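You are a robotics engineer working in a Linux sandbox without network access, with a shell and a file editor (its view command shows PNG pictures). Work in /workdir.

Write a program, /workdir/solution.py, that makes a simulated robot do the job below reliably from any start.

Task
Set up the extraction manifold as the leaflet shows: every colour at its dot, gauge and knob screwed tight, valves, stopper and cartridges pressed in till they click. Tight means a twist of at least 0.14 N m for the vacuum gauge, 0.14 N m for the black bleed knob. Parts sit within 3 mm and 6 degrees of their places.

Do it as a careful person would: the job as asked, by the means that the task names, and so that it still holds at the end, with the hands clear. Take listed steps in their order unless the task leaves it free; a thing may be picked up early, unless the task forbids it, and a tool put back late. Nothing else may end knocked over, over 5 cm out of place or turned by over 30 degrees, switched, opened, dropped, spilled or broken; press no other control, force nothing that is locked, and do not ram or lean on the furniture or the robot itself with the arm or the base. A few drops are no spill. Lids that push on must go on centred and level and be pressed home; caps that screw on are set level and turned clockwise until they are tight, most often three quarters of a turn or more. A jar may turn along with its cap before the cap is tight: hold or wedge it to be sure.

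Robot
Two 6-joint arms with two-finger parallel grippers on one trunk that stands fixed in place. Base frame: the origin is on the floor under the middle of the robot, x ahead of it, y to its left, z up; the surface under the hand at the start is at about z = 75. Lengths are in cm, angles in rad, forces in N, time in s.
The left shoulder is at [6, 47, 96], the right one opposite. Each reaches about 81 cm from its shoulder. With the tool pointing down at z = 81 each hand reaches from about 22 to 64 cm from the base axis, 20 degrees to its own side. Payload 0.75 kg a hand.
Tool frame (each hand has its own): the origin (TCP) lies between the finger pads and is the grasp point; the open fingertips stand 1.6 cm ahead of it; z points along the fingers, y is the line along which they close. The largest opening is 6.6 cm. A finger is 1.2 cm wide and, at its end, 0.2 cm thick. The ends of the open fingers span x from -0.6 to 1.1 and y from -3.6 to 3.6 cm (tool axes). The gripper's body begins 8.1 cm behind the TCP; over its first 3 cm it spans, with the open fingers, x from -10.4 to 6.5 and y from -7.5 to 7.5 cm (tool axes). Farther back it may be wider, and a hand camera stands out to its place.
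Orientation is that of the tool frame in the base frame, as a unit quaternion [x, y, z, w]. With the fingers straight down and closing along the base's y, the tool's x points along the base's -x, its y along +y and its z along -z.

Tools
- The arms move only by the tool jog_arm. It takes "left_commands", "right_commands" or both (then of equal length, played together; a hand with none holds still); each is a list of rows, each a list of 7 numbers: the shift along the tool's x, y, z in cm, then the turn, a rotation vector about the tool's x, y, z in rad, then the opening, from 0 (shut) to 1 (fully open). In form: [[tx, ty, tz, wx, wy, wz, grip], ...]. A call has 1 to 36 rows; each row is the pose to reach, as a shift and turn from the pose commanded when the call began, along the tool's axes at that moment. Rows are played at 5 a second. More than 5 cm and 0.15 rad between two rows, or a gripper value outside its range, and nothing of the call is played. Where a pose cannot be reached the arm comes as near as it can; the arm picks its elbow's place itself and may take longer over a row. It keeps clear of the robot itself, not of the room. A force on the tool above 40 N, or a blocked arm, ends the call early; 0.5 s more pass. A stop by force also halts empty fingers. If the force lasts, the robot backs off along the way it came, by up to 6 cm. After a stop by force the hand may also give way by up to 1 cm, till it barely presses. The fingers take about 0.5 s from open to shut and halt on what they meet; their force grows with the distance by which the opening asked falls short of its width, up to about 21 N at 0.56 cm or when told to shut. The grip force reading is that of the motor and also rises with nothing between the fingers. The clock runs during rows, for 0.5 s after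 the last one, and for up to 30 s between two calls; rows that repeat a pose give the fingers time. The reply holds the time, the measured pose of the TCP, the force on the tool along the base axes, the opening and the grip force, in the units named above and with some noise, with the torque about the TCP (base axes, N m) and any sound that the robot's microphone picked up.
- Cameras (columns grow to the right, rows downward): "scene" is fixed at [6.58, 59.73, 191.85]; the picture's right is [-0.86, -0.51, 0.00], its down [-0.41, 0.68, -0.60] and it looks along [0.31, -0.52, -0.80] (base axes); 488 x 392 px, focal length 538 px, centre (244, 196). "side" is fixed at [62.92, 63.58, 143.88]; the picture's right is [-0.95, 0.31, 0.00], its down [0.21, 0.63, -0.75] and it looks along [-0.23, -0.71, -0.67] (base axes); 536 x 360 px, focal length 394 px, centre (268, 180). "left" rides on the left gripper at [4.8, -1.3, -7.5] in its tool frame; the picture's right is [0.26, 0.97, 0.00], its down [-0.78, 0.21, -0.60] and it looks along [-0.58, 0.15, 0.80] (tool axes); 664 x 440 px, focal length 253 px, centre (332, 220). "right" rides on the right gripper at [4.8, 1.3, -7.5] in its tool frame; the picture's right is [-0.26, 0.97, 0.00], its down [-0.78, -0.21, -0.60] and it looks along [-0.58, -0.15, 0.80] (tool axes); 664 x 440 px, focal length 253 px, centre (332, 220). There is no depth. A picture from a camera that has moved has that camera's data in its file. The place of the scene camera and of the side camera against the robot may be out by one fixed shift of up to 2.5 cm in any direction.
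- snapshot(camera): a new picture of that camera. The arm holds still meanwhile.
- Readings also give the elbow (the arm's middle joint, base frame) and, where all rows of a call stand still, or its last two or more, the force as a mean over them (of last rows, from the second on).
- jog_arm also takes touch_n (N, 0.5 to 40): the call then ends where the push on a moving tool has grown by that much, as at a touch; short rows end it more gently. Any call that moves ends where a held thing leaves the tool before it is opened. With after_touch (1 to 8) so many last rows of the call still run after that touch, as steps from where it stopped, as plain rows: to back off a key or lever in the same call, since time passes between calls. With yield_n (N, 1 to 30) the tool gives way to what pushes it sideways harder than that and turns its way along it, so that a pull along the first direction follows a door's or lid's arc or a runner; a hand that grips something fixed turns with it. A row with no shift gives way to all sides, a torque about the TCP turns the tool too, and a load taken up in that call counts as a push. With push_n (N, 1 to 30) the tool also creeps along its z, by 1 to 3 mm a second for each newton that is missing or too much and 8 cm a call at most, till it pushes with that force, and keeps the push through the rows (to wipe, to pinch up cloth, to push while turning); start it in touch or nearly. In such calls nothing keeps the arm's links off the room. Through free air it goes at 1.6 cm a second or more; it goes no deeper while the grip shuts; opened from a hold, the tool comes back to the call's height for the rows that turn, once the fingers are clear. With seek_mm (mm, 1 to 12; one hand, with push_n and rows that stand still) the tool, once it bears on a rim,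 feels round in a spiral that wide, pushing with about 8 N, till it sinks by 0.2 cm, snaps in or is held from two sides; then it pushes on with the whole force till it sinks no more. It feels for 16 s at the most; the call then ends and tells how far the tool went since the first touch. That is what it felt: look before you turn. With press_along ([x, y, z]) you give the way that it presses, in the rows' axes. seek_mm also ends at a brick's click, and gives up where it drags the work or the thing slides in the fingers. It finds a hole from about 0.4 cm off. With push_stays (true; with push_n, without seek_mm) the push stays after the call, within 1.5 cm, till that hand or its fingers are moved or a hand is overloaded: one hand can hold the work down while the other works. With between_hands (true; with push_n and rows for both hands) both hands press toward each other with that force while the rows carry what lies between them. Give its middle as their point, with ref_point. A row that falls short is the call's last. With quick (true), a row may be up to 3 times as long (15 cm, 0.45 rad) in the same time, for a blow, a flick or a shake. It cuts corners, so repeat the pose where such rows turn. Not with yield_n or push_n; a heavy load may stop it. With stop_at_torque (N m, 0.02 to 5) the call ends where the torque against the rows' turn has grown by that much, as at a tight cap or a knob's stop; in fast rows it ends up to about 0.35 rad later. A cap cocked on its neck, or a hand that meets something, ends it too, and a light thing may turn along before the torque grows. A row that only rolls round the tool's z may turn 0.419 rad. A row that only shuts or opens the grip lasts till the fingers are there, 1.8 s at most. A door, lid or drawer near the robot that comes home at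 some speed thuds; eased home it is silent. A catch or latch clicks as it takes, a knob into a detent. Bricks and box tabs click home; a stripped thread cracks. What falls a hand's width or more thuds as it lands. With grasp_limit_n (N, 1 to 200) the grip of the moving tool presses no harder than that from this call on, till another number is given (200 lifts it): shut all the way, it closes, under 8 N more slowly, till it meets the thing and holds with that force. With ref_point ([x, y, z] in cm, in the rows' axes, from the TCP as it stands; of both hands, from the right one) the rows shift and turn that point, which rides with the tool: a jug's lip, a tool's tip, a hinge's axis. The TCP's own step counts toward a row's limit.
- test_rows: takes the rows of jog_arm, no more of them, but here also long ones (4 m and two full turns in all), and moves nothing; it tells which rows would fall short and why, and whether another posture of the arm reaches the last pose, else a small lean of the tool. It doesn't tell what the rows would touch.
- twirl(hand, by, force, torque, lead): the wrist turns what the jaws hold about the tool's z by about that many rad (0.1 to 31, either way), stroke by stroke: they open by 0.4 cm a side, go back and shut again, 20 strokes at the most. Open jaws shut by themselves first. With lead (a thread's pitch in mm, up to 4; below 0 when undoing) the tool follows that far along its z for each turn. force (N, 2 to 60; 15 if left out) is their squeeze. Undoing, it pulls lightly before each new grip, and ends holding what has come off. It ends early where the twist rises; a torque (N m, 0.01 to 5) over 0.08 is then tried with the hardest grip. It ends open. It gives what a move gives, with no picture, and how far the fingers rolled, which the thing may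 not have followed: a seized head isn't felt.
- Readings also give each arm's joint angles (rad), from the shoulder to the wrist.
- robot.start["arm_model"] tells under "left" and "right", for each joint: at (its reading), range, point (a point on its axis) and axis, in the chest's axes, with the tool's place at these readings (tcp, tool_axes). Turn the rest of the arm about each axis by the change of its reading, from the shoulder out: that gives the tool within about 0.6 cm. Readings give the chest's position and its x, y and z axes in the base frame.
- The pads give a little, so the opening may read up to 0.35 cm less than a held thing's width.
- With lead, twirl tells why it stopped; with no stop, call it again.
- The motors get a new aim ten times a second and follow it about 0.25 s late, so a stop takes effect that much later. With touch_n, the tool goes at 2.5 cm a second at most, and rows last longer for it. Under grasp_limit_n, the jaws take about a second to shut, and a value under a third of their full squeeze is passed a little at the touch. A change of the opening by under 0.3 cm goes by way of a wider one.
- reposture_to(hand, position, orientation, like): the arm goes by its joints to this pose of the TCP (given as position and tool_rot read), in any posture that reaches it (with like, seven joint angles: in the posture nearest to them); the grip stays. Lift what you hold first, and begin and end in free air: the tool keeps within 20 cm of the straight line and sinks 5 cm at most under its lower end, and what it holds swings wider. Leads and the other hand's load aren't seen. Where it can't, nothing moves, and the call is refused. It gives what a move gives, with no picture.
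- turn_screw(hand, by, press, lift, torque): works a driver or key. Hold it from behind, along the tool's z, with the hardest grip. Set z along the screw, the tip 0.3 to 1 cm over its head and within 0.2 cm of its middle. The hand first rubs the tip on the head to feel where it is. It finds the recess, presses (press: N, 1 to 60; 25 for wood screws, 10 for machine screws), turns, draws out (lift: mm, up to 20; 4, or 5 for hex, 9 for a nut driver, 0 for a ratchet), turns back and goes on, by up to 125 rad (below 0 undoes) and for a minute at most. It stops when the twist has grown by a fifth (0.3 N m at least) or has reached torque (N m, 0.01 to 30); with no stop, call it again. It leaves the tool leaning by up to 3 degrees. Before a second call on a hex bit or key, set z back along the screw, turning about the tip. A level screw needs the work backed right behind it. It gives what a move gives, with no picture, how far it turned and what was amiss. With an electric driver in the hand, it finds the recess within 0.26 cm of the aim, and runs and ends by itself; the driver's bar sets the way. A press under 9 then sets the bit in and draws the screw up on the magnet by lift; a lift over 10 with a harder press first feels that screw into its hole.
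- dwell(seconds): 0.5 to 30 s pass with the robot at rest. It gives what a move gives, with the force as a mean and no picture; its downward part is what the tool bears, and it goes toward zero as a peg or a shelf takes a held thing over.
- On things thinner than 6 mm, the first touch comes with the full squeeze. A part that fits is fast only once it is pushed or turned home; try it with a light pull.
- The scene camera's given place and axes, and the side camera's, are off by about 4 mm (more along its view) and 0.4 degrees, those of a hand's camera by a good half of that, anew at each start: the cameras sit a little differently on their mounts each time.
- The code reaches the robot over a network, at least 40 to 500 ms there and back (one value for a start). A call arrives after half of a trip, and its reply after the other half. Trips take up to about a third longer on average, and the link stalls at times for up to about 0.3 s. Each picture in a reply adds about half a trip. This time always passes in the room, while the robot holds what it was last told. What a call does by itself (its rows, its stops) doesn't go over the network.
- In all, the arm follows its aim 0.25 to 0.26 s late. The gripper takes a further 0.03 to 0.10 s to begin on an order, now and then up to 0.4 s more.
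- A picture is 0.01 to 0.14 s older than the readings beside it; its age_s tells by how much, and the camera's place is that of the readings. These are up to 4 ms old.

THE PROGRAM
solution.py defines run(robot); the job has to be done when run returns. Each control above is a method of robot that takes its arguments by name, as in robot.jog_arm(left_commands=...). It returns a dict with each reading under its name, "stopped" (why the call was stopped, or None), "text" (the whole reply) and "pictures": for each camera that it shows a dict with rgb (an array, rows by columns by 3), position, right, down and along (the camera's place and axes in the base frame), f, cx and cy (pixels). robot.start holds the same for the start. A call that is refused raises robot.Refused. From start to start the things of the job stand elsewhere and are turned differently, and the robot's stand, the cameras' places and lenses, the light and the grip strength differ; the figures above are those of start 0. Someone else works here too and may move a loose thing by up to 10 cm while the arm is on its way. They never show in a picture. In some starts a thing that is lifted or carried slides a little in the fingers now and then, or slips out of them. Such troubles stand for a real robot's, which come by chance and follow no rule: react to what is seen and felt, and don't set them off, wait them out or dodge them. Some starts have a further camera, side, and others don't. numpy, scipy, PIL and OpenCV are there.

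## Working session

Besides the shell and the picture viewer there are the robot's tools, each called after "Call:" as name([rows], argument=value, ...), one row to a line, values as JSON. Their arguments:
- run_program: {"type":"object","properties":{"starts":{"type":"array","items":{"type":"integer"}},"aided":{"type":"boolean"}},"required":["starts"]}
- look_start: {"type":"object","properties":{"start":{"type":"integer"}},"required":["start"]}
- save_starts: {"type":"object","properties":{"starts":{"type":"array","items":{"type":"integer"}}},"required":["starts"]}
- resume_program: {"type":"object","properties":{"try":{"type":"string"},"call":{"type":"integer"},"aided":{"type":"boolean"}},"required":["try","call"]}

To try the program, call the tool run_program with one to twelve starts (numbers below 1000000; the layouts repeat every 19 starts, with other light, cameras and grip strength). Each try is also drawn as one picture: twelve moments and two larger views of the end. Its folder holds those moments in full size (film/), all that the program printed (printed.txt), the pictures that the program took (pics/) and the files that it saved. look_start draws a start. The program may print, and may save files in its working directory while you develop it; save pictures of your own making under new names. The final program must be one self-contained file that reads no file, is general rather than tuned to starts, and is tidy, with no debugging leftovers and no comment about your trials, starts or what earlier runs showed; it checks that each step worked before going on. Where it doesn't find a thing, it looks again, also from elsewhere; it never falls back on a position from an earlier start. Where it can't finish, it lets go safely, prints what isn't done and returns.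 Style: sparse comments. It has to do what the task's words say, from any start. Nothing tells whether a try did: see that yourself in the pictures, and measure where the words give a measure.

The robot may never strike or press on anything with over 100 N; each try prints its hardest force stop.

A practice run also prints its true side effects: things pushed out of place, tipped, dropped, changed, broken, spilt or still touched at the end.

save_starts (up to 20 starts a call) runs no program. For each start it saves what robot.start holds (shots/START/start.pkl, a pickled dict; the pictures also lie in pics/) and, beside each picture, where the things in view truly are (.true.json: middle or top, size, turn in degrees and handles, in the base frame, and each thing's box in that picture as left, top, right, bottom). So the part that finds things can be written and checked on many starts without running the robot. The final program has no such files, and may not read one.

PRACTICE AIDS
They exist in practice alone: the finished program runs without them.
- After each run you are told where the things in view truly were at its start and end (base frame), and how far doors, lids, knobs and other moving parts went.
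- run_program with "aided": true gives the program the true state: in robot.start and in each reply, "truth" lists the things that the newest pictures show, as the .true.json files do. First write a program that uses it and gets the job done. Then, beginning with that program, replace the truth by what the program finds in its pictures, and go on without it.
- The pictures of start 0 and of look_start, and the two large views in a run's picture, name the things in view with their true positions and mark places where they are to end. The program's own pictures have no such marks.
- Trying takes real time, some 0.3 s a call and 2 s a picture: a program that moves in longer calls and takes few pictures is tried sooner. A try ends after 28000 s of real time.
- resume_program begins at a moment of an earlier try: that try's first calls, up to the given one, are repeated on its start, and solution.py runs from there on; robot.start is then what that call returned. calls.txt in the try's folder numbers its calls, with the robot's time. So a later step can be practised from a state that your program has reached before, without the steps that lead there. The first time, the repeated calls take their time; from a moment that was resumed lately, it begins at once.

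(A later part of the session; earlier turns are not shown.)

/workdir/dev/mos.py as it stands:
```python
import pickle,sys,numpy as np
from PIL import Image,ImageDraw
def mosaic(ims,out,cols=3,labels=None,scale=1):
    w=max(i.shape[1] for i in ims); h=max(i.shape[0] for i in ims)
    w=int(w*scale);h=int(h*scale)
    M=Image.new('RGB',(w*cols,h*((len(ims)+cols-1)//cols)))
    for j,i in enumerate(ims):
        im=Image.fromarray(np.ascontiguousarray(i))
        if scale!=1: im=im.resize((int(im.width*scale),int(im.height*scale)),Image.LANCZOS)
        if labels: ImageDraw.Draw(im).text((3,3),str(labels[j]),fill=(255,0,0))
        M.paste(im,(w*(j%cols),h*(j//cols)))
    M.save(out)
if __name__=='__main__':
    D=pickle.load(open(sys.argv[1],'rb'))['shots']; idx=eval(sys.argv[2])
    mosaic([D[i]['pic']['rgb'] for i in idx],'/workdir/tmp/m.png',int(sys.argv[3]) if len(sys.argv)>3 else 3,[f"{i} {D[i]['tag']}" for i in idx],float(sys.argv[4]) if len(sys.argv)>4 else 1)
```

```bash
cd /workdir/dev; cat p2_vision.py; cat mk.sh mkfinal.sh e8.py dbg.py vlib.py
```

```text
# ---------------------------------------------------------------- solid models

class Solid:
    """A box (half sizes) or an upright cylinder (radius, radius, half height) in its own frame."""

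    def __init__(self, round_, T, half, colour, weight=1., opaque=True):
        self.round, self.T, self.half = round_, T, np.array(half, float)
        self.colour, self.weight, self.opaque = np.array(colour, float), weight, opaque
        self.mark = False

    def moved(self, T):
        out = copy.copy(self)
        out.T = T @ self.T
        return out

    def telling(self):
        """Flags a solid by which its thing is told from others, and one end from the other."""
        self.mark = True
        return self

    def edges(self, eye, f):
        """Points and tangents along its edges and outline, some four pixels apart."""
        e, (a, _, c) = at(inv(self.T), eye), self.half
        pitch = 4 * max(np.linalg.norm(e), 5.) / f
        points, tangents = [], []

        def line(p, axis, half):
            n = int(np.clip(2 * half / pitch, 1, 36))
            t = np.eye(3)[axis]
            points.append(p + np.outer((np.arange(n) + 0.5) / n * 2 - 1, t) * half)
            tangents.append(np.tile(t, (n, 1)))

        if self.round:
            n = int(np.clip(2 * np.pi * a / pitch, 10, 40))
            ring = np.arange(n) * 2 * np.pi / n
            out = np.c_[np.cos(ring), np.sin(ring), np.zeros(n)]
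            for s in (1, -1) if c > 0.02 else (1,):
                seen = (s * e[2] > c) | (out @ e > a)
                points.append((out * a + [0, 0, s * c])[seen])
                tangents.append(np.cross(UP, out)[seen])
            if c > 0.1 and np.hypot(*e[:2]) > a * 1.05:
                for s in (1, -1):
                    line(a * flat(heading(e) + s * np.arccos(a / np.hypot(*e[:2]))), 2, c)
        else:
            for axis in range(3):
                i, j = (axis + 1) % 3, (axis + 2) % 3
                for si in (1, -1):
                    for sj in (1, -1):
                        if si * e[i] > self.half[i] or sj * e[j] > self.half[j]:
                            p = np.zeros(3)
                            p[i], p[j] = si * self.half[i], sj * self.half[j]
                            line(p, axis, self.half[axis])
        if not points:
            return np.zeros((0, 3)), np.zeros((0, 3))
        return at(self.T, np.vstack(points)), np.vstack(tangents) @ self.T[:3, :3].T

    def hit(self, eye, rays):
        """Distance along each ray to the solid (inf for a miss) and how far the face there looks up."""
        e, d = at(inv(self.T), eye), rays @ self.T[:3, :3]
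        d = np.where(np.abs(d) < 1e-9, 1e-9, d)
        near = -e / d - self.half / np.abs(d)
        far = -e / d + self.half / np.abs(d)
        if self.round:
            a, b = (d[:, :2] ** 2).sum(1), d[:, :2] @ e[:2]
            square = b * b - a * (e[:2] @ e[:2] - self.half[0] ** 2)
            root = np.sqrt(np.maximum(square, 0))
            near[:, 0] = near[:, 1] = np.where(square > 0, (-b - root) / a, np.inf)
            far[:, 0] = far[:, 1] = (-b + root) / a
        t, face = near.max(1), near.argmax(1)
        return np.where((t < far.min(1)) & (t > 0), t, np.inf), np.abs(self.T[2, face])


def box(x, y, z, colour, weight=1., opaque=True):
    x, y, z = (np.array((-v, v) if np.isscalar(v) else v, float) for v in (x, y, z))
    return Solid(False, frame([x.mean(), y.mean(), z.mean()]), np.abs(np.diff([x, y, z])[:, 0]) / 2,
                 colour, weight, opaque)


def drum(x, y, z, radius, colour, weight=1., opaque=True):
    return Solid(True, frame([x, y, np.mean(z)]), [radius, radius, (z[1] - z[0]) / 2], colour, weight, opaque)


def spot(x, y, z, radius, colour, weight=1.):
    return drum(x, y, (z - 0.01, z + 0.01), radius, colour, weight)


def rod(a, b, radius, colour, weight=1.):
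    a, b = np.array(a, float), np.array(b, float)
    z = unit(b - a)
    return Solid(True, frame((a + b) / 2, np.c_[np.cross(UP, z), UP, z]),
                 [radius, radius, np.linalg.norm(b - a) / 2], colour, weight)


def placed(solids, T, weight=1.):
    out = [s.moved(T) for s in solids]
    for s in out:
        s.weight *= weight
    return out


def trace(solids, eye, rays):
    """Distance, index and expected colour of what each ray meets."""
    depth, which = np.full(len(rays), np.inf), np.full(len(rays), -1)
    colour = np.tile(np.array(BENCH, float), (len(rays), 1))
    clear = []
    for k, s in enumerate(solids):
        to = s.T[:3, 3] - eye
        maybe = np.flatnonzero(to @ to - (rays @ to) ** 2 < s.half @ s.half)
        if not len(maybe):
            continue
        t, up = s.hit(eye, rays[maybe])
        if not s.opaque:
            clear.append((s, maybe, t))
            continue
        front = t < depth[maybe]
        i = maybe[front]
        depth[i], which[i], colour[i] = t[front], k, np.outer(0.78 + 0.22 * up[front], s.colour)
    for s, maybe, t in clear:
        colour[maybe[t < depth[maybe]]] *= s.colour
    return depth, which, colour


# ---------------------------------------------------------------- pictures

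def ramp(value, nought, one):
    return np.clip((value - nought) / (one - nought), 0, 1)


class Shot:
    """A picture with its colours scaled to the bench, its camera, and the pixels that fingers leave free."""

    def __init__(self, picture):
        rgb = np.asarray(picture["rgb"], np.float32)
        self.f, self.centre = picture["f"], np.array([picture["cx"], picture["cy"]]) - 0.5
        u, _, vt = np.linalg.svd(np.c_[picture["right"], picture["down"], picture["along"]])
        self.T = frame(picture["position"], u @ vt)
        coarse = cv2.resize(rgb, None, fx=0.125, fy=0.125, interpolation=cv2.INTER_AREA).reshape(-1, 3)
        light = coarse.mean(1)
        pale = (light >= np.percentile(light, 55)) & (np.ptp(coarse, axis=1) < 0.35 * light)
        white = np.median(coarse[pale] if pale.sum() > 20 else coarse, axis=0)
        self.rgb = cv2.GaussianBlur(rgb / white * np.array(BENCH, np.float32), (0, 0), 0.7)
        self.free = np.ones(rgb.shape[:2], np.uint8)
        self.maps = {}

    def hide_fingers(self, camera_in_tool, opening):
        for side in (1, -1):
            for piece in FINGER:
                uv = self.pixels(camera_in_tool, (piece + [0, opening / 2, 0]) * [1, side, 1])
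                cv2.fillConvexPoly(self.free, cv2.convexHull(np.clip(uv, -3000, 3000).astype(np.int32)), 0)
        self.free = cv2.erode(self.free, np.ones((9, 9), np.uint8))

    def likeness(self, kind):
        """From -1 to 1, how much each pixel looks like a kind of surface."""
        if kind not in self.maps:
            rgb = cv2.GaussianBlur(self.rgb, (0, 0), 2.5) if kind == "glass" else self.rgb
            light, tint = rgb.mean(2), (rgb[..., 1] - rgb[..., 0]) / (rgb[..., 1] + rgb[..., 0] + 0.02)
            if kind == "colour":
                like = np.max([self.likeness(c) for c in COLOURS], 0) / 2 + 0.5
            elif kind == "black":
                like = ramp(rgb.max(2), 0.45, 0.33)
            elif kind == "pale":
                like = ramp(rgb.min(2), 0.3, 0.42)
            elif kind == "glass":
                like = ramp(tint, 0.015, 0.035) * ramp(light, 0.25, 0.35)
            else:
                hue, want = rgb / (light[..., None] + 0.03), np.divide(PAINT[kind], np.mean(PAINT[kind]) + 0.03)
                hue, want = hue - hue.mean(2, keepdims=True), want - want.mean()
                along = hue @ unit(want)
                purity, strength = along / (np.linalg.norm(hue, axis=2) + 1e-6), along / np.linalg.norm(want)
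                like = ramp(purity, 0.85, 0.94) * ramp(strength, 0.2, 0.45)
            self.maps[kind] = (2 * like - 1).astype(np.float32)
        return self.maps[kind]

    def pixels(self, C, points):
        p = at(inv(C), points)
        return p[..., :2] / np.maximum(p[..., 2:], 0.5) * self.f + self.centre

    def rays(self, C, uv):
        uv = np.atleast_2d(uv)
        return unit(np.c_[(uv - self.centre) / self.f, np.ones(len(uv))]) @ C[:3, :3].T

    def sees(self, uv, margin=3):
        h, w = self.free.shape
        u, v = np.round(uv).astype(int).T
        inside = (u >= margin) & (v >= margin) & (u < w - margin) & (v < h - margin)
        return inside & (self.free[np.clip(v, 0, h - 1), np.clip(u, 0, w - 1)] > 0)

    def sample(self, uv, image=None):
        uv = np.asarray(uv, np.float32)
        flat_uv = uv.reshape(-1, 2)
        n = len(flat_uv)
        grid = np.resize(flat_uv, (-(-max(n, 1) // 512), 512, 2))
        image = self.rgb if image is None else image
        out = cv2.remap(image, grid, None, cv2.INTER_LINEAR, borderMode=cv2.BORDER_REPLICATE)
        return out.reshape(-1, *image.shape[2:])[:n].reshape(*uv.shape[:-1], *image.shape[2:])


class Outline:
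    """The edges of solids that a camera at C should see, with the colour step expected across each."""

    def __init__(self, shot, C, solids, least=0.12):
        eye, parts = C[:3, 3], []
        for k, s in enumerate(solids):
            if s.weight > 0:
                p, t = s.edges(eye, shot.f)
                parts.append(np.c_[p, t, np.full(len(p), k)])
        rows = np.vstack(parts)
        rows = rows[((rows[:, :3] - eye) @ C[:3, 2] > 2) & shot.sees(shot.pixels(C, rows[:, :3]))]
        points, owner = rows[:, :3], rows[:, 6].astype(int)
        uv = shot.pixels(C, points)
        along = shot.pixels(C, points + 0.01 * rows[:, 3:6]) - uv
        normal = unit(along[:, ::-1] * [1, -1] + 1e-12)
        reach = np.linalg.norm(points - eye, axis=1)
        offsets = np.array([-1.8, -0.35, 0.35, 1.8])
        depth, which, colour = trace(solids, eye, shot.rays(C, (uv + offsets[:, None, None] * normal).reshape(-1, 2)))
        depth, which, colour = depth.reshape(4, -1), which.reshape(4, -1), colour.reshape(4, -1, 3)
        step = colour[2] - colour[1]
        size = np.linalg.norm(step, axis=1)
        clean = np.linalg.norm(colour[0] - colour[1], axis=1) + np.linalg.norm(colour[3] - colour[2], axis=1)
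        clear = np.array([not s.opaque for s in solids])[owner]
        keep = (size > least) & (clean < 0.5 * size) & (depth[1:3].min(0) > reach - 0.12 - 0.004 * reach) & \
            ((which[1:3] == owner).any(0) | clear)
        self.points, self.normal, self.owner = points[keep], normal[keep], owner[keep]
        self.step, self.size = unit(step[keep]), size[keep]
        self.weight = np.array([s.weight for s in solids])[self.owner] * np.minimum(1, self.size / 0.4)

    def measure(self, shot, uv, window):
        """Offset along each normal to the matching edge in the picture, and how clear that edge is."""
        s = np.arange(-window - 1, window + 1.01, 0.5)
        line = uv[:, None] + s[:, None] * self.normal[:, None]
        side = self.normal[:, None, ::-1] * [1, -1]
        profile = (shot.sample(line) + shot.sample(line + side) + shot.sample(line - side)) / 3
        rise = profile[:, 2:] - profile[:, :-2]
        s = s[1:-1]
        slope = (rise * self.step[:, None]).sum(2)
        match = slope * np.clip(slope / (np.linalg.norm(rise, axis=2) + 1e-6), 0, 1) ** 2 / self.size[:, None]
        peak = (slope[:, 1:-1] >= slope[:, :-2]) & (slope[:, 1:-1] > slope[:, 2:])
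        merit = np.minimum(match[:, 1:-1], 0.22) * peak * np.exp(-0.5 * (s[1:-1] / (0.8 * window)) ** 2)
        k, i = merit.argmax(1) + 1, np.arange(len(uv))
        a, b, c = slope[i, k - 1], slope[i, k], slope[i, k + 1]
        offset = s[k] + 0.25 * np.clip((a - c) / np.minimum(a - 2 * b + c, -1e-6), -1, 1)
        found = uv + offset[:, None] * self.normal
        clarity = np.clip((match[i, k] - 0.03) / 0.1, 0, 1) * (merit.max(1) > 0) * shot.sees(found)
        return offset, clarity

    def best_mix(self, shot, uv, modes, widest):
        """How much of each mode, a motion in the picture by one sigma, makes the outline fit best."""
        pick = np.argsort(-self.weight * (0.5 + np.arange(len(uv)) * 0.618 % 1))[:180]
        size = np.sqrt((modes ** 2).sum(1).mean(0)) + 1e-6
        span = np.minimum(2.5 * size, widest)
        stride = 1.2
        while np.prod(2 * np.round(span / stride) + 1) > 9000:
            stride *= 1.15
        steps = [np.arange(-n, n + 1) * stride / s for n, s in zip(np.round(span / stride), size)]
        mixes = np.stack(np.meshgrid(*steps), -1).reshape(-1, len(size))
        mixes = mixes[((mixes * size / np.maximum(span, stride)) ** 2).sum(1) < 1.3]
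        soft = cv2.GaussianBlur(shot.rgb, (0, 0), 0.55 * stride)
        spots = uv[pick] + np.einsum("nik,mk->mni", modes[pick], mixes)
        across = (0.5 * stride + 0.6) * self.normal[pick]
        rise = shot.sample(spots + across, soft) - shot.sample(spots - across, soft)
        slope = (rise * self.step[pick]).sum(2)
        match = slope * (slope / (np.linalg.norm(rise, axis=2) + 1e-6)) ** 2 / self.size[pick]
        score = np.clip(match, -0.1, 0.3) @ self.weight[pick]
        return mixes[np.argmax(score * (1 - 0.024 * (mixes ** 2).sum(1)))]


class Fit:
    """Moves a body, within a covariance about the pivot, until its edges lie on those of the picture."""

    def __init__(self, shot, C, body, T, covariance, pivot, others=(), widest=30):
        prior, x = np.linalg.inv(covariance + 1e-10 * np.eye(6)), np.zeros(6)
        others = placed(others, np.eye(4), 0.)
        self.T, self.share, self.count, self.expected = T, 0., 0., 0.

        def outline():
            line = Outline(shot, C, placed(body, nudged(T, x, pivot)) + others)
            local = at(inv(nudged(T, x, pivot)), line.points)
            uv = [shot.pixels(C, at(nudged(T, x + dx, pivot), local)) for dx in np.r_[np.eye(6) * 1e-4, np.zeros((1, 6))]]
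            return line, uv[6], np.stack([(p - uv[6]) * 1e4 for p in uv[:6]], -1)

        line, uv, J = outline()
        if len(uv) < 12:
            return
        root = np.linalg.cholesky(covariance + 1e-10 * np.eye(6))
        root = root @ np.linalg.svd((J @ root).reshape(-1, 6), full_matrices=False)[2][:4].T
        x = root @ line.best_mix(shot, uv, J @ root, widest)
        for window in (4, 3, 2, 1.5):
            line, uv, J = outline()
            if len(uv) < 12:
                return
            offset, clarity = line.measure(shot, uv, window)
            J = (J * line.normal[:, :, None]).sum(1)
            left = offset
            for scale in (window, window / 2, max(window / 4, 0.5), max(window / 5, 0.45)):
                w = line.weight * clarity / (1 + (left / scale) ** 2) ** 2 / 0.9 ** 2
                self.information = J.T @ (J * w[:, None])
                dx = np.linalg.solve(self.information + prior, J.T @ (w * offset) - prior @ x)
                left = offset - J @ dx
            x = x + dx
        self.left, self.clarity = left, clarity  #D
        self.outline, self.good = line, (np.abs(left) < 0.9) * clarity
        self.T, self.pull = nudged(T, x, pivot), (self.information + prior) @ x
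        self.x = x  #D
        self.count, self.expected = float(self.good @ line.weight), float(line.weight.sum())
        self.share = self.count / self.expected
#!/bin/bash
# mk.sh experiment.py [run_dir call]
cd /workdir/dev
cat p1_motion.py p2_vision.py p3_models.py p4_world.py p5_room.py p6_job.py dbg.py $1 > ../solution.py
if [ -n "$2" ]; then python - $2 $3 >> ../solution.py <<'P'
import sys,base64,zlib
print('RESUME=(%s,%r)'%(sys.argv[2],base64.b64encode(zlib.compress(open(f'../runs/{sys.argv[1]}/ck{sys.argv[2]}.pkl','rb').read())).decode()))
P
fi
python -m py_compile ../solution.py && echo built
#!/bin/bash
cd /workdir/dev
cat p1_motion.py p2_vision.py p3_models.py p4_world.py p5_room.py p6_job.py p7_run.py | grep -v '#D$' > ../solution.py
python -m py_compile ../solution.py && python -m pyflakes ../solution.py 2>/dev/null; grep -nE "note\(|checkpoint|TRUTH" ../solution.py; wc -l ../solution.py


@guarded
def run(J):
    whole(J)


import pickle, time, io, re, os, traceback
np.set_printoptions(linewidth=200,suppress=True,precision=2)
LOG=[]; SHOTS=[]; TRUTH={}; BASE=[0]
def note(*a):
    with open('notes.txt','a') as f: print(f'{BASE[0]+len(LOG)}/{len(SHOTS)}',*[round(float(x),2) if isinstance(x,(float,np.floating)) else x for x in a],file=f)
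_call=Link.call
def _truth(r):
    t=r.get('truth')
    if t:
        for x in (t if isinstance(t,list) else t.get('things',[])): TRUTH[x['name']]=x
def extra(r):
    return ' | '.join(l for l in r['text'].split('\n') if l.strip() and not re.match(r'(left|right)_(position|tool_rot|force|mean force|ft_torque|opening|grip_force|joint angles|elbow)|chest|clock|truth|stops so far|(left|right) joints allow',l))
def call(self,name,**o):
    r=_call(self,name,**o); _truth(r)
    LOG.append(dict(name=name,o=o,r={k:v for k,v in r.items() if k!='pictures'}))
    e=extra(r)
    if not re.fullmatch(QUIET,e): note('>>',name,e[:500])
    return r
QUIET=r''
Link.call=call
JOB=[]
def picture(self,camera,tag=''):
    r=self.listen(self.robot.snapshot(camera=camera)); _truth(r); p=r['pictures'][camera]
    LOG.append(dict(name='snapshot',o=camera,r={}))
    SHOTS.append(dict(cam=camera,tag=tag,n=BASE[0]+len(LOG),pic=p,r={k:v for k,v in self.now.items() if k!='pictures'},truth=r.get('truth'),state=freeze(JOB[0]) if JOB else None))
    return p
Link.picture=picture
def save(): pickle.dump(dict(log=LOG,shots=SHOTS),open('data.pkl','wb'))
def freeze(job):
    class P(pickle.Pickler):
        def persistent_id(s,o):
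            if isinstance(o,type) and globals().get(o.__name__) is o: return o.__name__
            if o is job.link.robot: return 'ROBOT'
            if isinstance(o,Shot): return 'NONE'
    job.link.now={k:v for k,v in job.link.now.items() if k!='pictures'}
    f=io.BytesIO(); P(f,2).dump(job); return f.getvalue()
def thaw(data,robot):
    class U(pickle.Unpickler):
        def persistent_load(s,n): return robot if n=='ROBOT' else None if n=='NONE' else globals()[n]
    job=U(io.BytesIO(data)).load(); W=job.world
    for p in W.parts.values():
        q=Part(p.kind,p.colour); p.__dict__.update({k:v for k,v in q.__dict__.items() if k not in ('home','place') and (k in ('body','blocks','length','width','grasp') or k not in p.__dict__)})
    job.link.clicks=getattr(job.link,'clicks',0); job.done=getattr(job,'done',[]); job.searches=getattr(job,'searches',0)
    for t in W.things: t.astray=getattr(t,'astray',False); t.doubtful=getattr(t,'doubtful',False); t.tilt=getattr(t,'tilt',np.eye(4))
    for a in job.arms: a.unsure=getattr(a,'unsure',True)
    for t,m in ((W.tubes,3.3),(W.valves,1.55),(W.cartridges,3.1)): t.mouth=m
    for t,q in ((W.chamber,make_chamber()),(W.rack,make_rack()),(W.lid,make_lid()),(W.stand,make_stand())):
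        t.__dict__.update({k:v for k,v in q.__dict__.items() if k not in ('level','known','parts','astray','tilt','doubtful')})
    return job
def checkpoint(job,tag):
    n=BASE[0]+len(LOG); open(f'ck{n}.pkl','wb').write(freeze(job)); note(f'== checkpoint {n} {tag} t={job.link.now["clock"]}')
def begin(robot):
    if RESUME: 
        import base64,zlib
        job=thaw(zlib.decompress(base64.b64decode(RESUME[1])),robot); BASE[0]=RESUME[0]
    else: job=Job(robot); job.done=[]
    JOB[:]=[job]; return job
RESUME=None
def guarded(fn):
    def run(robot):
        try: fn(begin(robot))
        except Exception:
            note(traceback.format_exc()); print(traceback.format_exc()[-300:])
        finally: save()
    return run
def whole(J,skip=0,stop=99):
    import itertools
    for k,(title,*step) in enumerate(itertools.chain([('finding the things',J.survey)],J.steps())):
        if k>=stop: break
        if k<skip or title in J.done or re.sub(r'screwing the (\w+) on',r'screwing on the \1',title) in J.done: continue
        note('##',k,title)
        ok=J.attempt(title,*step); J.done.append(title); checkpoint(J,title)
        if not ok:
            print('NOT DONE',title)
            if k<1: break
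    J.withdraw()
import os
for f in ('p1_motion.py','p2_vision.py','p3_models.py','p4_world.py','p5_room.py','p6_job.py','dbg.py'): exec(compile(open('/workdir/dev/'+f).read(),f,'exec'))
import pickle,json
from mos import mosaic
np.set_printoptions(linewidth=200,suppress=True,precision=2)
def darkmask(shot,pic):
    g=cv2.GaussianBlur(pic['rgb'].astype(np.float32),(0,0),1)
    return g
def overlay(shot,C,solids,pic,s=3,crop=None,fit=None):
    im=cv2.resize(pic['rgb'],None,fx=s,fy=s,interpolation=cv2.INTER_CUBIC)
    im=(255*(im/255.)**0.75).astype(np.uint8)
    o=fit.outline if fit is not None else Outline(shot,C,solids,0.02)
    uv=shot.pixels(C,o.points)
    for k,p in enumerate((uv+0.5)*s-0.5):
        col=(0,255,0) if fit is None or fit.good[k]>0.5 else (255,0,0)
        cv2.circle(im,(int(round(p[0])),int(round(p[1]))),1,col,-1)
    if crop:
        c=((uv.min(0)+uv.max(0))/2*s).astype(int) if len(uv) else np.array([0,0])
        x=int(np.clip(c[0]-crop[0]//2,0,im.shape[1]-crop[0]));y=int(np.clip(c[1]-crop[1]//2,0,im.shape[0]-crop[1]))
        im=im[y:y+crop[1],x:x+crop[0]]
    return im

class Replay:
    def __init__(s,start): s.start=start
    def snapshot(s,camera): return {'pictures':{camera:s.pic}}
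def setup(k):
    rob=Replay(pickle.load(open(f'/workdir/shots/{k%19}/start.pkl','rb'))); L=Link(rob); arms=[Arm(L,'left'),Arm(L,'right')]
    return rob,L,{a.name:a for a in arms},World(L,arms)
def wire(shot,C,solids,pic,centre,s=3,size=(900,600),gamma=0.9):
    im=cv2.resize(pic['rgb'],None,fx=s,fy=s,interpolation=cv2.INTER_CUBIC); im=(255*(im/255.)**gamma).astype(np.uint8)
    for x in solids:
        p,_=x.edges(C[:3,3],shot.f*0.8)
        for u in (shot.pixels(C,p[(p-C[:3,3])@C[:3,2]>1])+0.5)*s-0.5:
            if abs(u).max()<1e4: cv2.circle(im,(int(round(u[0])),int(round(u[1]))),1,(255,0,0),-1)
    c=(shot.pixels(C,np.array(centre))*s).astype(int)
    x=int(np.clip(c[0]-size[0]//2,0,im.shape[1]-size[0]));y=int(np.clip(c[1]-size[1]//2,0,im.shape[0]-size[1]))
    return im[y:y+size[1],x:x+size[0]]
Link.call=_call
Link.picture=lambda s,c: s.robot.pic
def load(run): return pickle.load(open(f'/workdir/runs/{run}/data.pkl','rb'))
def at_shot(d):
    "job state just before shot d, and the shot"
    rob=Replay(None); J=thaw(d['state'],rob); rob.pic=d['pic']; a=J.left if d['cam']=='left' else J.right
    return J,a,J.world.snap(a)
def fake(k):
    "job with true layout k"
    from lay import layout
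    rob=Replay(pickle.load(open(f'/workdir/shots/{k%19}/start.pkl','rb'))); J=Job(rob); W=J.world; o=layout(k%19); f=o['off']
    tr={'chamber':o['chamber']-np.r_[0.4*flat(o['chamber'][2])[:2],0],'rack':o.get('rack'),'lid':o.get('lid'),'tube holder':[57,28.5+f,0],'valve holder':[57.5,-33+f,0],'cartridge holder':[57.5,-40.5+f,0],'stand':[49.5,20.5+f,0]}
    for th in W.things: W.put(th,frame([*tr[th.name][:2],75],rot_z(tr[th.name][2])),.1,.01)
    for th,kind,cols in ((W.tubes,'tube','ybprg'),(W.valves,'valve','grspyb'),(W.cartridges,'cartridge','pgybr')):
        for x,c in zip(th.slots,cols):
            p=Part('stopper') if c=='s' else Part(kind,[n for n in COLOURS if n[0]==c][0]); p.rest(th,frame([x,0,th.seat])); W.parts[p.name]=p
    for n,x in (('knob',-3.2),('gauge',3.5)): p=Part(n); p.rest(W.stand,frame([x,0,.5])); W.parts[n]=p
    return J
def note(*a): pass
```

```bash
cd /workdir/runs; ls 043_start166 | head -50; grep -n "checkpoint\|TROUBLE" 043_start166/notes.txt | head -30; cat 043_start166/printed.txt | head -40; ls 043_start166/film
```

```text
calls.txt
ck100.pkl
ck181.pkl
ck230.pkl
ck241.pkl
ck248.pkl
ck271.pkl
ck293.pkl
ck315.pkl
ck337.pkl
ck359.pkl
ck37.pkl
ck405.pkl
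ck41.pkl
ck423.pkl
ck446.pkl
ck470.pkl
ck495.pkl
ck519.pkl
ck546.pkl
ck569.pkl
ck593.pkl
ck617.pkl
ck642.pkl
ck677.pkl
ck701.pkl
ck709.pkl
ck86.pkl
data.pkl
film
film.png
notes.txt
pics
printed.txt
solution.py
20:37/16 == checkpoint 37 finding the things t=81.2
26:41/18 == checkpoint 41 finding the knob t=91.6
57:86/28 == checkpoint 86 dropped knob t=154.9
58:86/28 TROUBLE screwing the knob on the knob slipped out of the fingers 
66:100/32 TROUBLE screwing the knob on the knob is lost 
67:100/32 == checkpoint 100 screwing the knob on t=181.4
106:181/43 == checkpoint 181 screwing the gauge on t=284.8
137:230/56 == checkpoint 230 rack held t=347.6
145:241/60 == checkpoint 241 dropped rack t=364.4
146:241/60 TROUBLE setting the rack in the rack slipped out of the fingers 
151:248/62 == checkpoint 248 setting the rack in t=370.4
173:271/68 == checkpoint 271 setting the red tube in t=402.0
195:293/74 == checkpoint 293 setting the yellow tube in t=429.5
217:315/80 == checkpoint 315 setting the green tube in t=460.6
239:337/86 == checkpoint 337 setting the blue tube in t=486.6
261:359/92 == checkpoint 359 setting the purple tube in t=513.1
289:405/104 == checkpoint 405 lid held t=583.9
302:423/109 == checkpoint 423 setting the lid on t=606.1
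325:446/115 == checkpoint 446 pressing the stopper in t=635.7
348:470/121 == checkpoint 470 pressing the purple valve in t=666.7
371:495/127 == checkpoint 495 pressing the blue valve in t=700.3
394:519/133 == checkpoint 519 pressing the green valve in t=727.5
418:546/139 == checkpoint 546 pressing the yellow valve in t=760.0
441:569/145 == checkpoint 569 pressing the red valve in t=784.8
465:593/151 == checkpoint 593 pressing the purple cartridge in t=812.9
489:617/157 == checkpoint 617 pressing the blue cartridge in t=843.4
514:642/163 == checkpoint 642 pressing the green cartridge in t=872.3
550:677/174 == checkpoint 677 pressing the yellow cartridge in t=910.6
574:701/180 == checkpoint 701 pressing the red cartridge in t=941.1
594:709/187 == checkpoint 709 checking the manifold t=943.4
screwing the knob on: the knob slipped out of the fingers
screwing the knob on: the knob is lost
NOT DONE screwing the knob on
setting the rack in: the rack slipped out of the fingers
00_0s.png
01_41s.png
02_70s.png
03_114s.png
04_165s.png
05_239s.png
06_295s.png
07_409s.png
08_563s.png
09_734s.png
10_820s.png
11_951s.png
```

```bash
cd /workdir/runs; grep -n "checkpoint\|TROUBLE" 043_start171/notes.txt | head -30; cat ../dev/t41.py; python ../dev/t41.py 2>&1 | tail -30
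```

```text
20:37/16 == checkpoint 37 finding the things t=79.0
28:43/19 == checkpoint 43 finding the knob t=93.4
100:176/42 == checkpoint 176 screwing the knob on t=289.5
114:191/45 == checkpoint 191 dropped gauge t=309.8
115:191/45 TROUBLE screwing the gauge on the gauge slipped out of the fingers 
123:203/49 TROUBLE screwing the gauge on the gauge is lost 
124:203/49 == checkpoint 203 screwing the gauge on t=324.8
152:247/61 == checkpoint 247 rack held t=381.9
157:254/63 == checkpoint 254 dropped rack t=391.1
158:254/63 TROUBLE setting the rack in the rack slipped out of the fingers 
196:312/87 == checkpoint 312 rack held t=467.0
224:348/102 TROUBLE setting the rack in the rack is not seated 
261:405/126 == checkpoint 405 rack held t=610.9
289:442/141 TROUBLE setting the rack in the rack is not seated 
326:499/165 == checkpoint 499 rack held t=758.6
354:536/180 TROUBLE setting the rack in the rack is not seated 
391:593/204 == checkpoint 593 rack held t=909.1
419:630/219 TROUBLE setting the rack in the rack is not seated 
456:687/243 == checkpoint 687 rack held t=1058.1
484:724/258 TROUBLE setting the rack in the rack is not seated 
521:778/282 == checkpoint 778 rack held t=1188.0
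549:814/297 TROUBLE setting the rack in the rack is not seated 
586:868/321 == checkpoint 868 rack held t=1313.3
614:904/336 TROUBLE setting the rack in the rack is not seated 
615:904/336 == checkpoint 904 setting the rack in t=1366.6
633:922/341 TROUBLE setting the red tube in the left arm was stopped: stopped in row 7 (left hand): the force on the tool passed its limit at 40 N (the readings are from after the stop); the commanded pose is now the measured one 
681:991/363 TROUBLE setting the red tube in the left arm was stopped: stopped in row 3 (left hand): the force on the tool passed its limit at 41 N (the readings are from after the stop); the commanded pose is now the measured one 
696:1013/367 TROUBLE setting the red tube in the left fingers closed to 0.0 cm instead of 1.6 
705:1024/369 TROUBLE setting the red tube in the left fingers closed to 0.0 cm instead of 1.6 
720:1041/373 TROUBLE setting the red tube in the left fingers closed to 0.0 cm instead of 1.6 
from vlib import *
import glob
n=0
for f in sorted(glob.glob('/workdir/runs/0[234]*/notes.txt')):
    t=open(f).read()
    if 'finding the things' not in t or 'set' not in t: continue
    n+=1
    ev=re.findall(r'^(\d+)/(\d+) == checkpoint \d+ dropped (.*?) t=(\S+)',t,re.M)
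    if not ev: continue
    run=f.split('/')[-2]
    try: R=load(run)
    except Exception: continue
    L=R['log']
    for c,s,name,tt in ev[:2]:
        c=int(c); l=L[c-1]; arm='left' if 'left_commands' in l['o'] else 'right'
        k=c-1
        while not (isinstance(L[k]['o'],dict) and 'grasp_limit_n' in L[k]['o']): k-=1
        print(run,c,s,name,'t since close %.1f'%(l['r']['clock']-L[k]['r']['clock']),'from',L[k]['r'][arm+'_position'],'at',l['r'][arm+'_position'],(l['r']['stopped'] or '')[:25],extra(l['r'])[-30:])
print(n)
024_start2 283 70 rack t since close 6.9 from [54.41, -21.11, 81.53] at [26.71, -1.47, 92.93]  
025_start109 158 40 gauge t since close 3.0 from [52.4, 21.09, 78.45] at [53.24, 20.68, 82.18] stopped in row 1 (left ha d pose is now the measured one
029_start129 417 104 lid t since close 5.9 from [44.21, -14.75, 78.65] at [37.79, -2.88, 90.74] stopped in row 10 (right  d pose is now the measured one
029_start129 437 110 lid t since close 2.4 from [38.86, -3.63, 78.75] at [38.88, -3.58, 81.41] stopped in row 1 (right h d pose is now the measured one
029_start132 271 61 rack t since close 5.3 from [52.35, -17.31, 81.59] at [45.49, -8.89, 92.0] stopped in row 9 (right h d pose is now the measured one
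029_start132 291 67 rack t since close 2.2 from [45.67, -9.14, 81.24] at [45.76, -8.97, 84.16] stopped in row 1 (right h d pose is now the measured one
029_start135 444 107 lid t since close 2.2 from [53.35, -23.46, 78.14] at [53.56, -23.41, 80.83] stopped in row 1 (right h d pose is now the measured one
035_start139 430 108 lid t since close 5.2 from [44.65, -4.57, 78.31] at [43.79, -4.48, 90.43] stopped in row 8 (right h d pose is now the measured one
038_start154 388 96 rack t since close 15.6 from [57.51, -26.64, 81.8] at [24.74, -1.38, 92.72] stopped in row 15 (right  d pose is now the measured one
043_start162 315 67 rack t since close 16.4 from [42.94, -30.69, 81.69] at [26.37, -1.79, 96.69] stopped in row 14 (right  d pose is now the measured one
043_start162 441 117 rack t since close 4.6 from [25.66, -2.13, 83.17] at [25.69, -2.11, 94.74] stopped in row 4 (left ha d pose is now the measured one
043_start166 86 28 knob t since close 5.1 from [46.07, 20.64, 78.36] at [41.51, 8.99, 86.18] stopped in row 9 (left ha d pose is now the measured one
043_start166 241 60 rack t since close 17.9 from [50.02, -11.83, 81.52] at [25.92, -1.88, 91.12] stopped in row 22 (right  d pose is now the measured one
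043_start171 191 45 gauge t since close 5.9 from [53.02, 20.42, 78.22] at [27.68, 28.58, 91.92] stopped in row 12 (left h d pose is now the measured one
043_start171 254 63 rack t since close 10.2 from [39.92, -15.9, 81.21] at [26.61, -1.53, 95.81] stopped in row 12 (right  d pose is now the measured one
87
```

View /workdir/tmp/m.png

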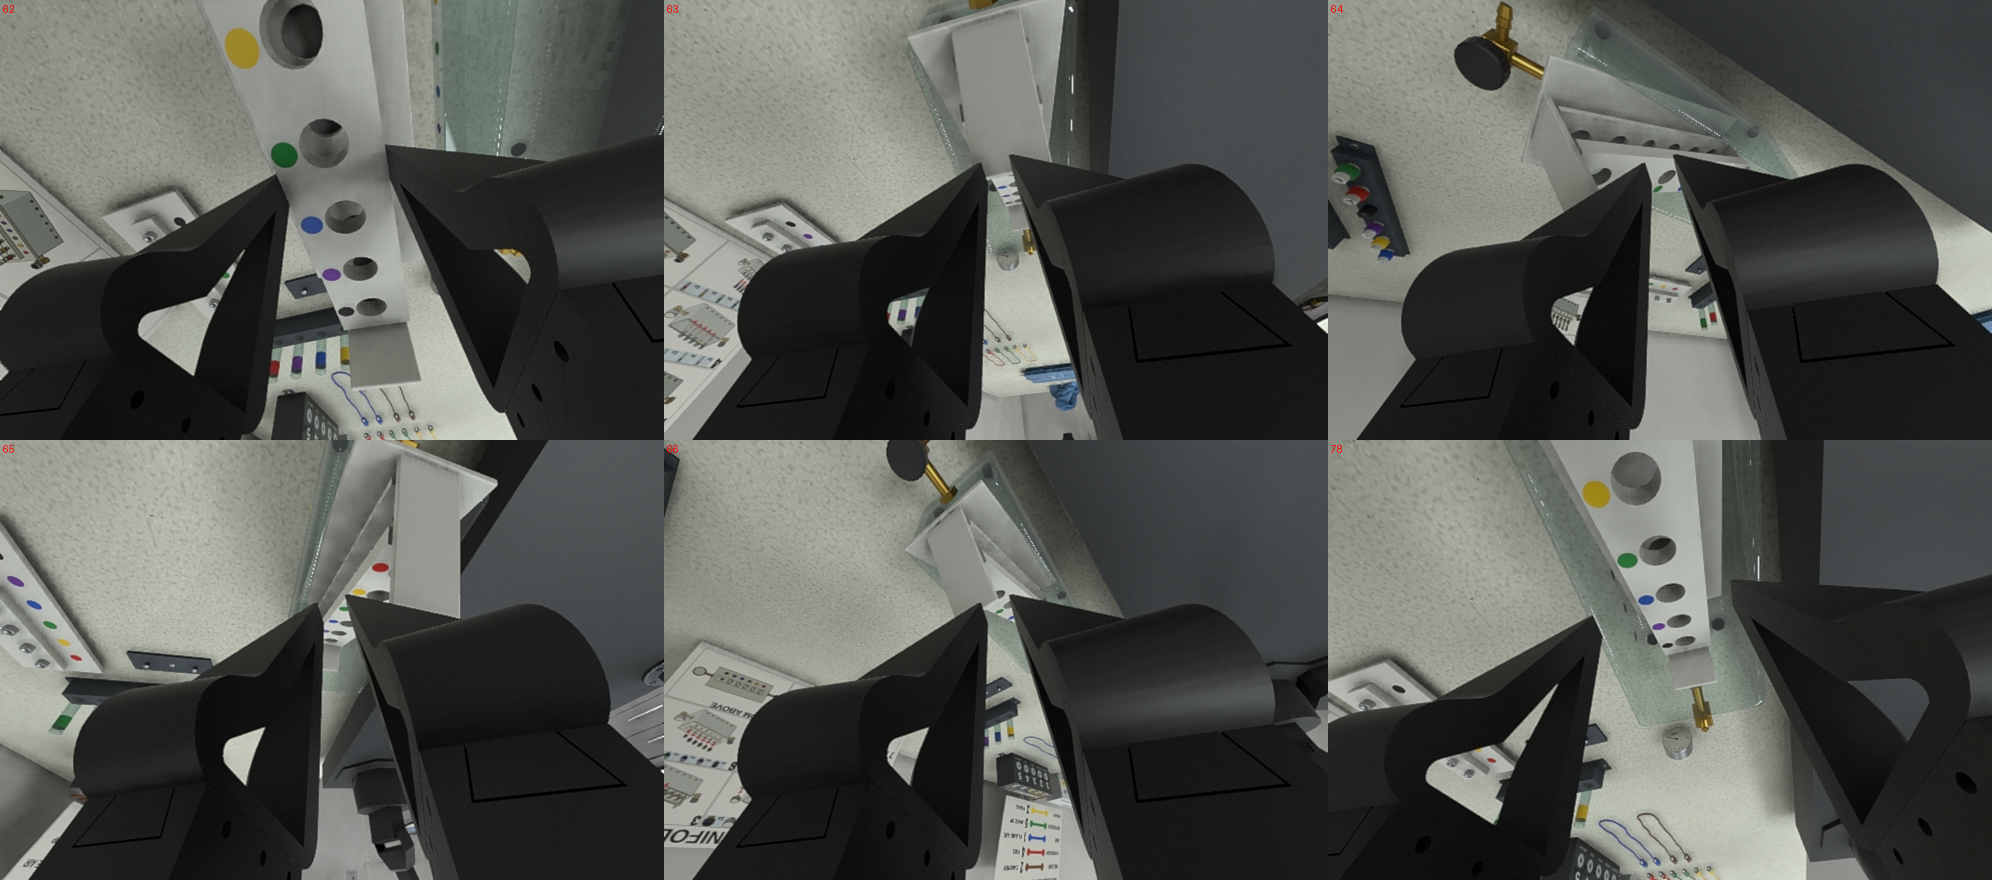

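```bash
cd /workdir/dev; python mos.py ../runs/043_start166/data.pkl "[27,28,29,30,31,32]" 3 1; sed -n 50,70p ../runs/043_start166/notes.txt; sed -n 108,126p ../runs/043_start171/notes.txt
```

```text
79/27 locate knob 0.8 16 [-3.51 -0.    0.52] [ 0.01 -0.  ]
80/27 at [ 0.07 -0.09  0.17]
81/27 close 2.8 2.66 20.1
83/28 look left []
83/28 in hand 0 0.84 15 [-0.01 -0.04  0.01  0.    0.    0.  ]
85/28 resync [ 0.02 -0.    0.05 -0.   -0.   -0.  ]
86/28 >> jog_arm stopped in row 9 (left hand): the held thing left the tool; the commanded pose is now the measured one
86/28 == checkpoint 86 dropped knob t=154.9
86/28 TROUBLE screwing the knob on the knob slipped out of the fingers 
90/28 resync [-0.06  0.03  0.04  0.    0.    0.  ]
92/29 look left ['cha+'] [26.88 11.86  1.68]
95/30 look right ['cha+'] [26.93 11.79  1.68]
95/30 locate knob 0.03 1 [-15.7    0.     7.86] [0. 0.]
98/31 look left ['sta+'] [50.03 20.56 -0.01]
100/32 look left ['sta+'] [50.03 20.56 -0.01]
100/32 locate knob 0.0 0 [-3.5  0.   0.5] [0. 0.]
100/32 TROUBLE screwing the knob on the knob is lost 
100/32 == checkpoint 100 screwing the knob on t=181.4
100/32 ## 3 screwing the gauge on
100/32 pick gauge 0.0 0.0 -0.51 -0.78
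103/33 look left ['sta+'] [50.02 20.56 -0.01]
185/44 at [-0.12  0.05 -0.12]
186/44 close 4.2 4.06 32.2
188/45 look left []
188/45 in hand 0 0.82 27 [-0.07  0.05 -0.06  0.    0.01 -0.  ]
190/45 resync [ 0.01 -0.01  0.04 -0.   -0.   -0.  ]
191/45 >> jog_arm heard: thud | stopped in row 12 (left hand): the held thing left the tool; the commanded pose is now the measured one
191/45 == checkpoint 191 dropped gauge t=309.8
191/45 TROUBLE screwing the gauge on the gauge slipped out of the fingers 
195/45 resync [-0.08  0.08 -0.08  0.    0.    0.  ]
197/46 look left ['cha+'] [26.77 11.91  1.51]
199/47 look left ['cha+'] [26.79 11.89  1.51]
199/47 locate gauge 0.1 4 [16.5   0.    7.48] [0. 0.]
201/48 look left ['sta+'] [49.84 20.3  -0.  ]
203/49 look left ['sta+'] [49.84 20.3  -0.  ]
203/49 locate gauge 0.21 8 [3.5 0.  0.5] [0. 0.]
203/49 TROUBLE screwing the gauge on the gauge is lost 
203/49 == checkpoint 203 screwing the gauge on t=324.8
203/49 ## 4 setting the rack in
205/50 look left ['cha+'] [26.78 11.91  1.51]
```

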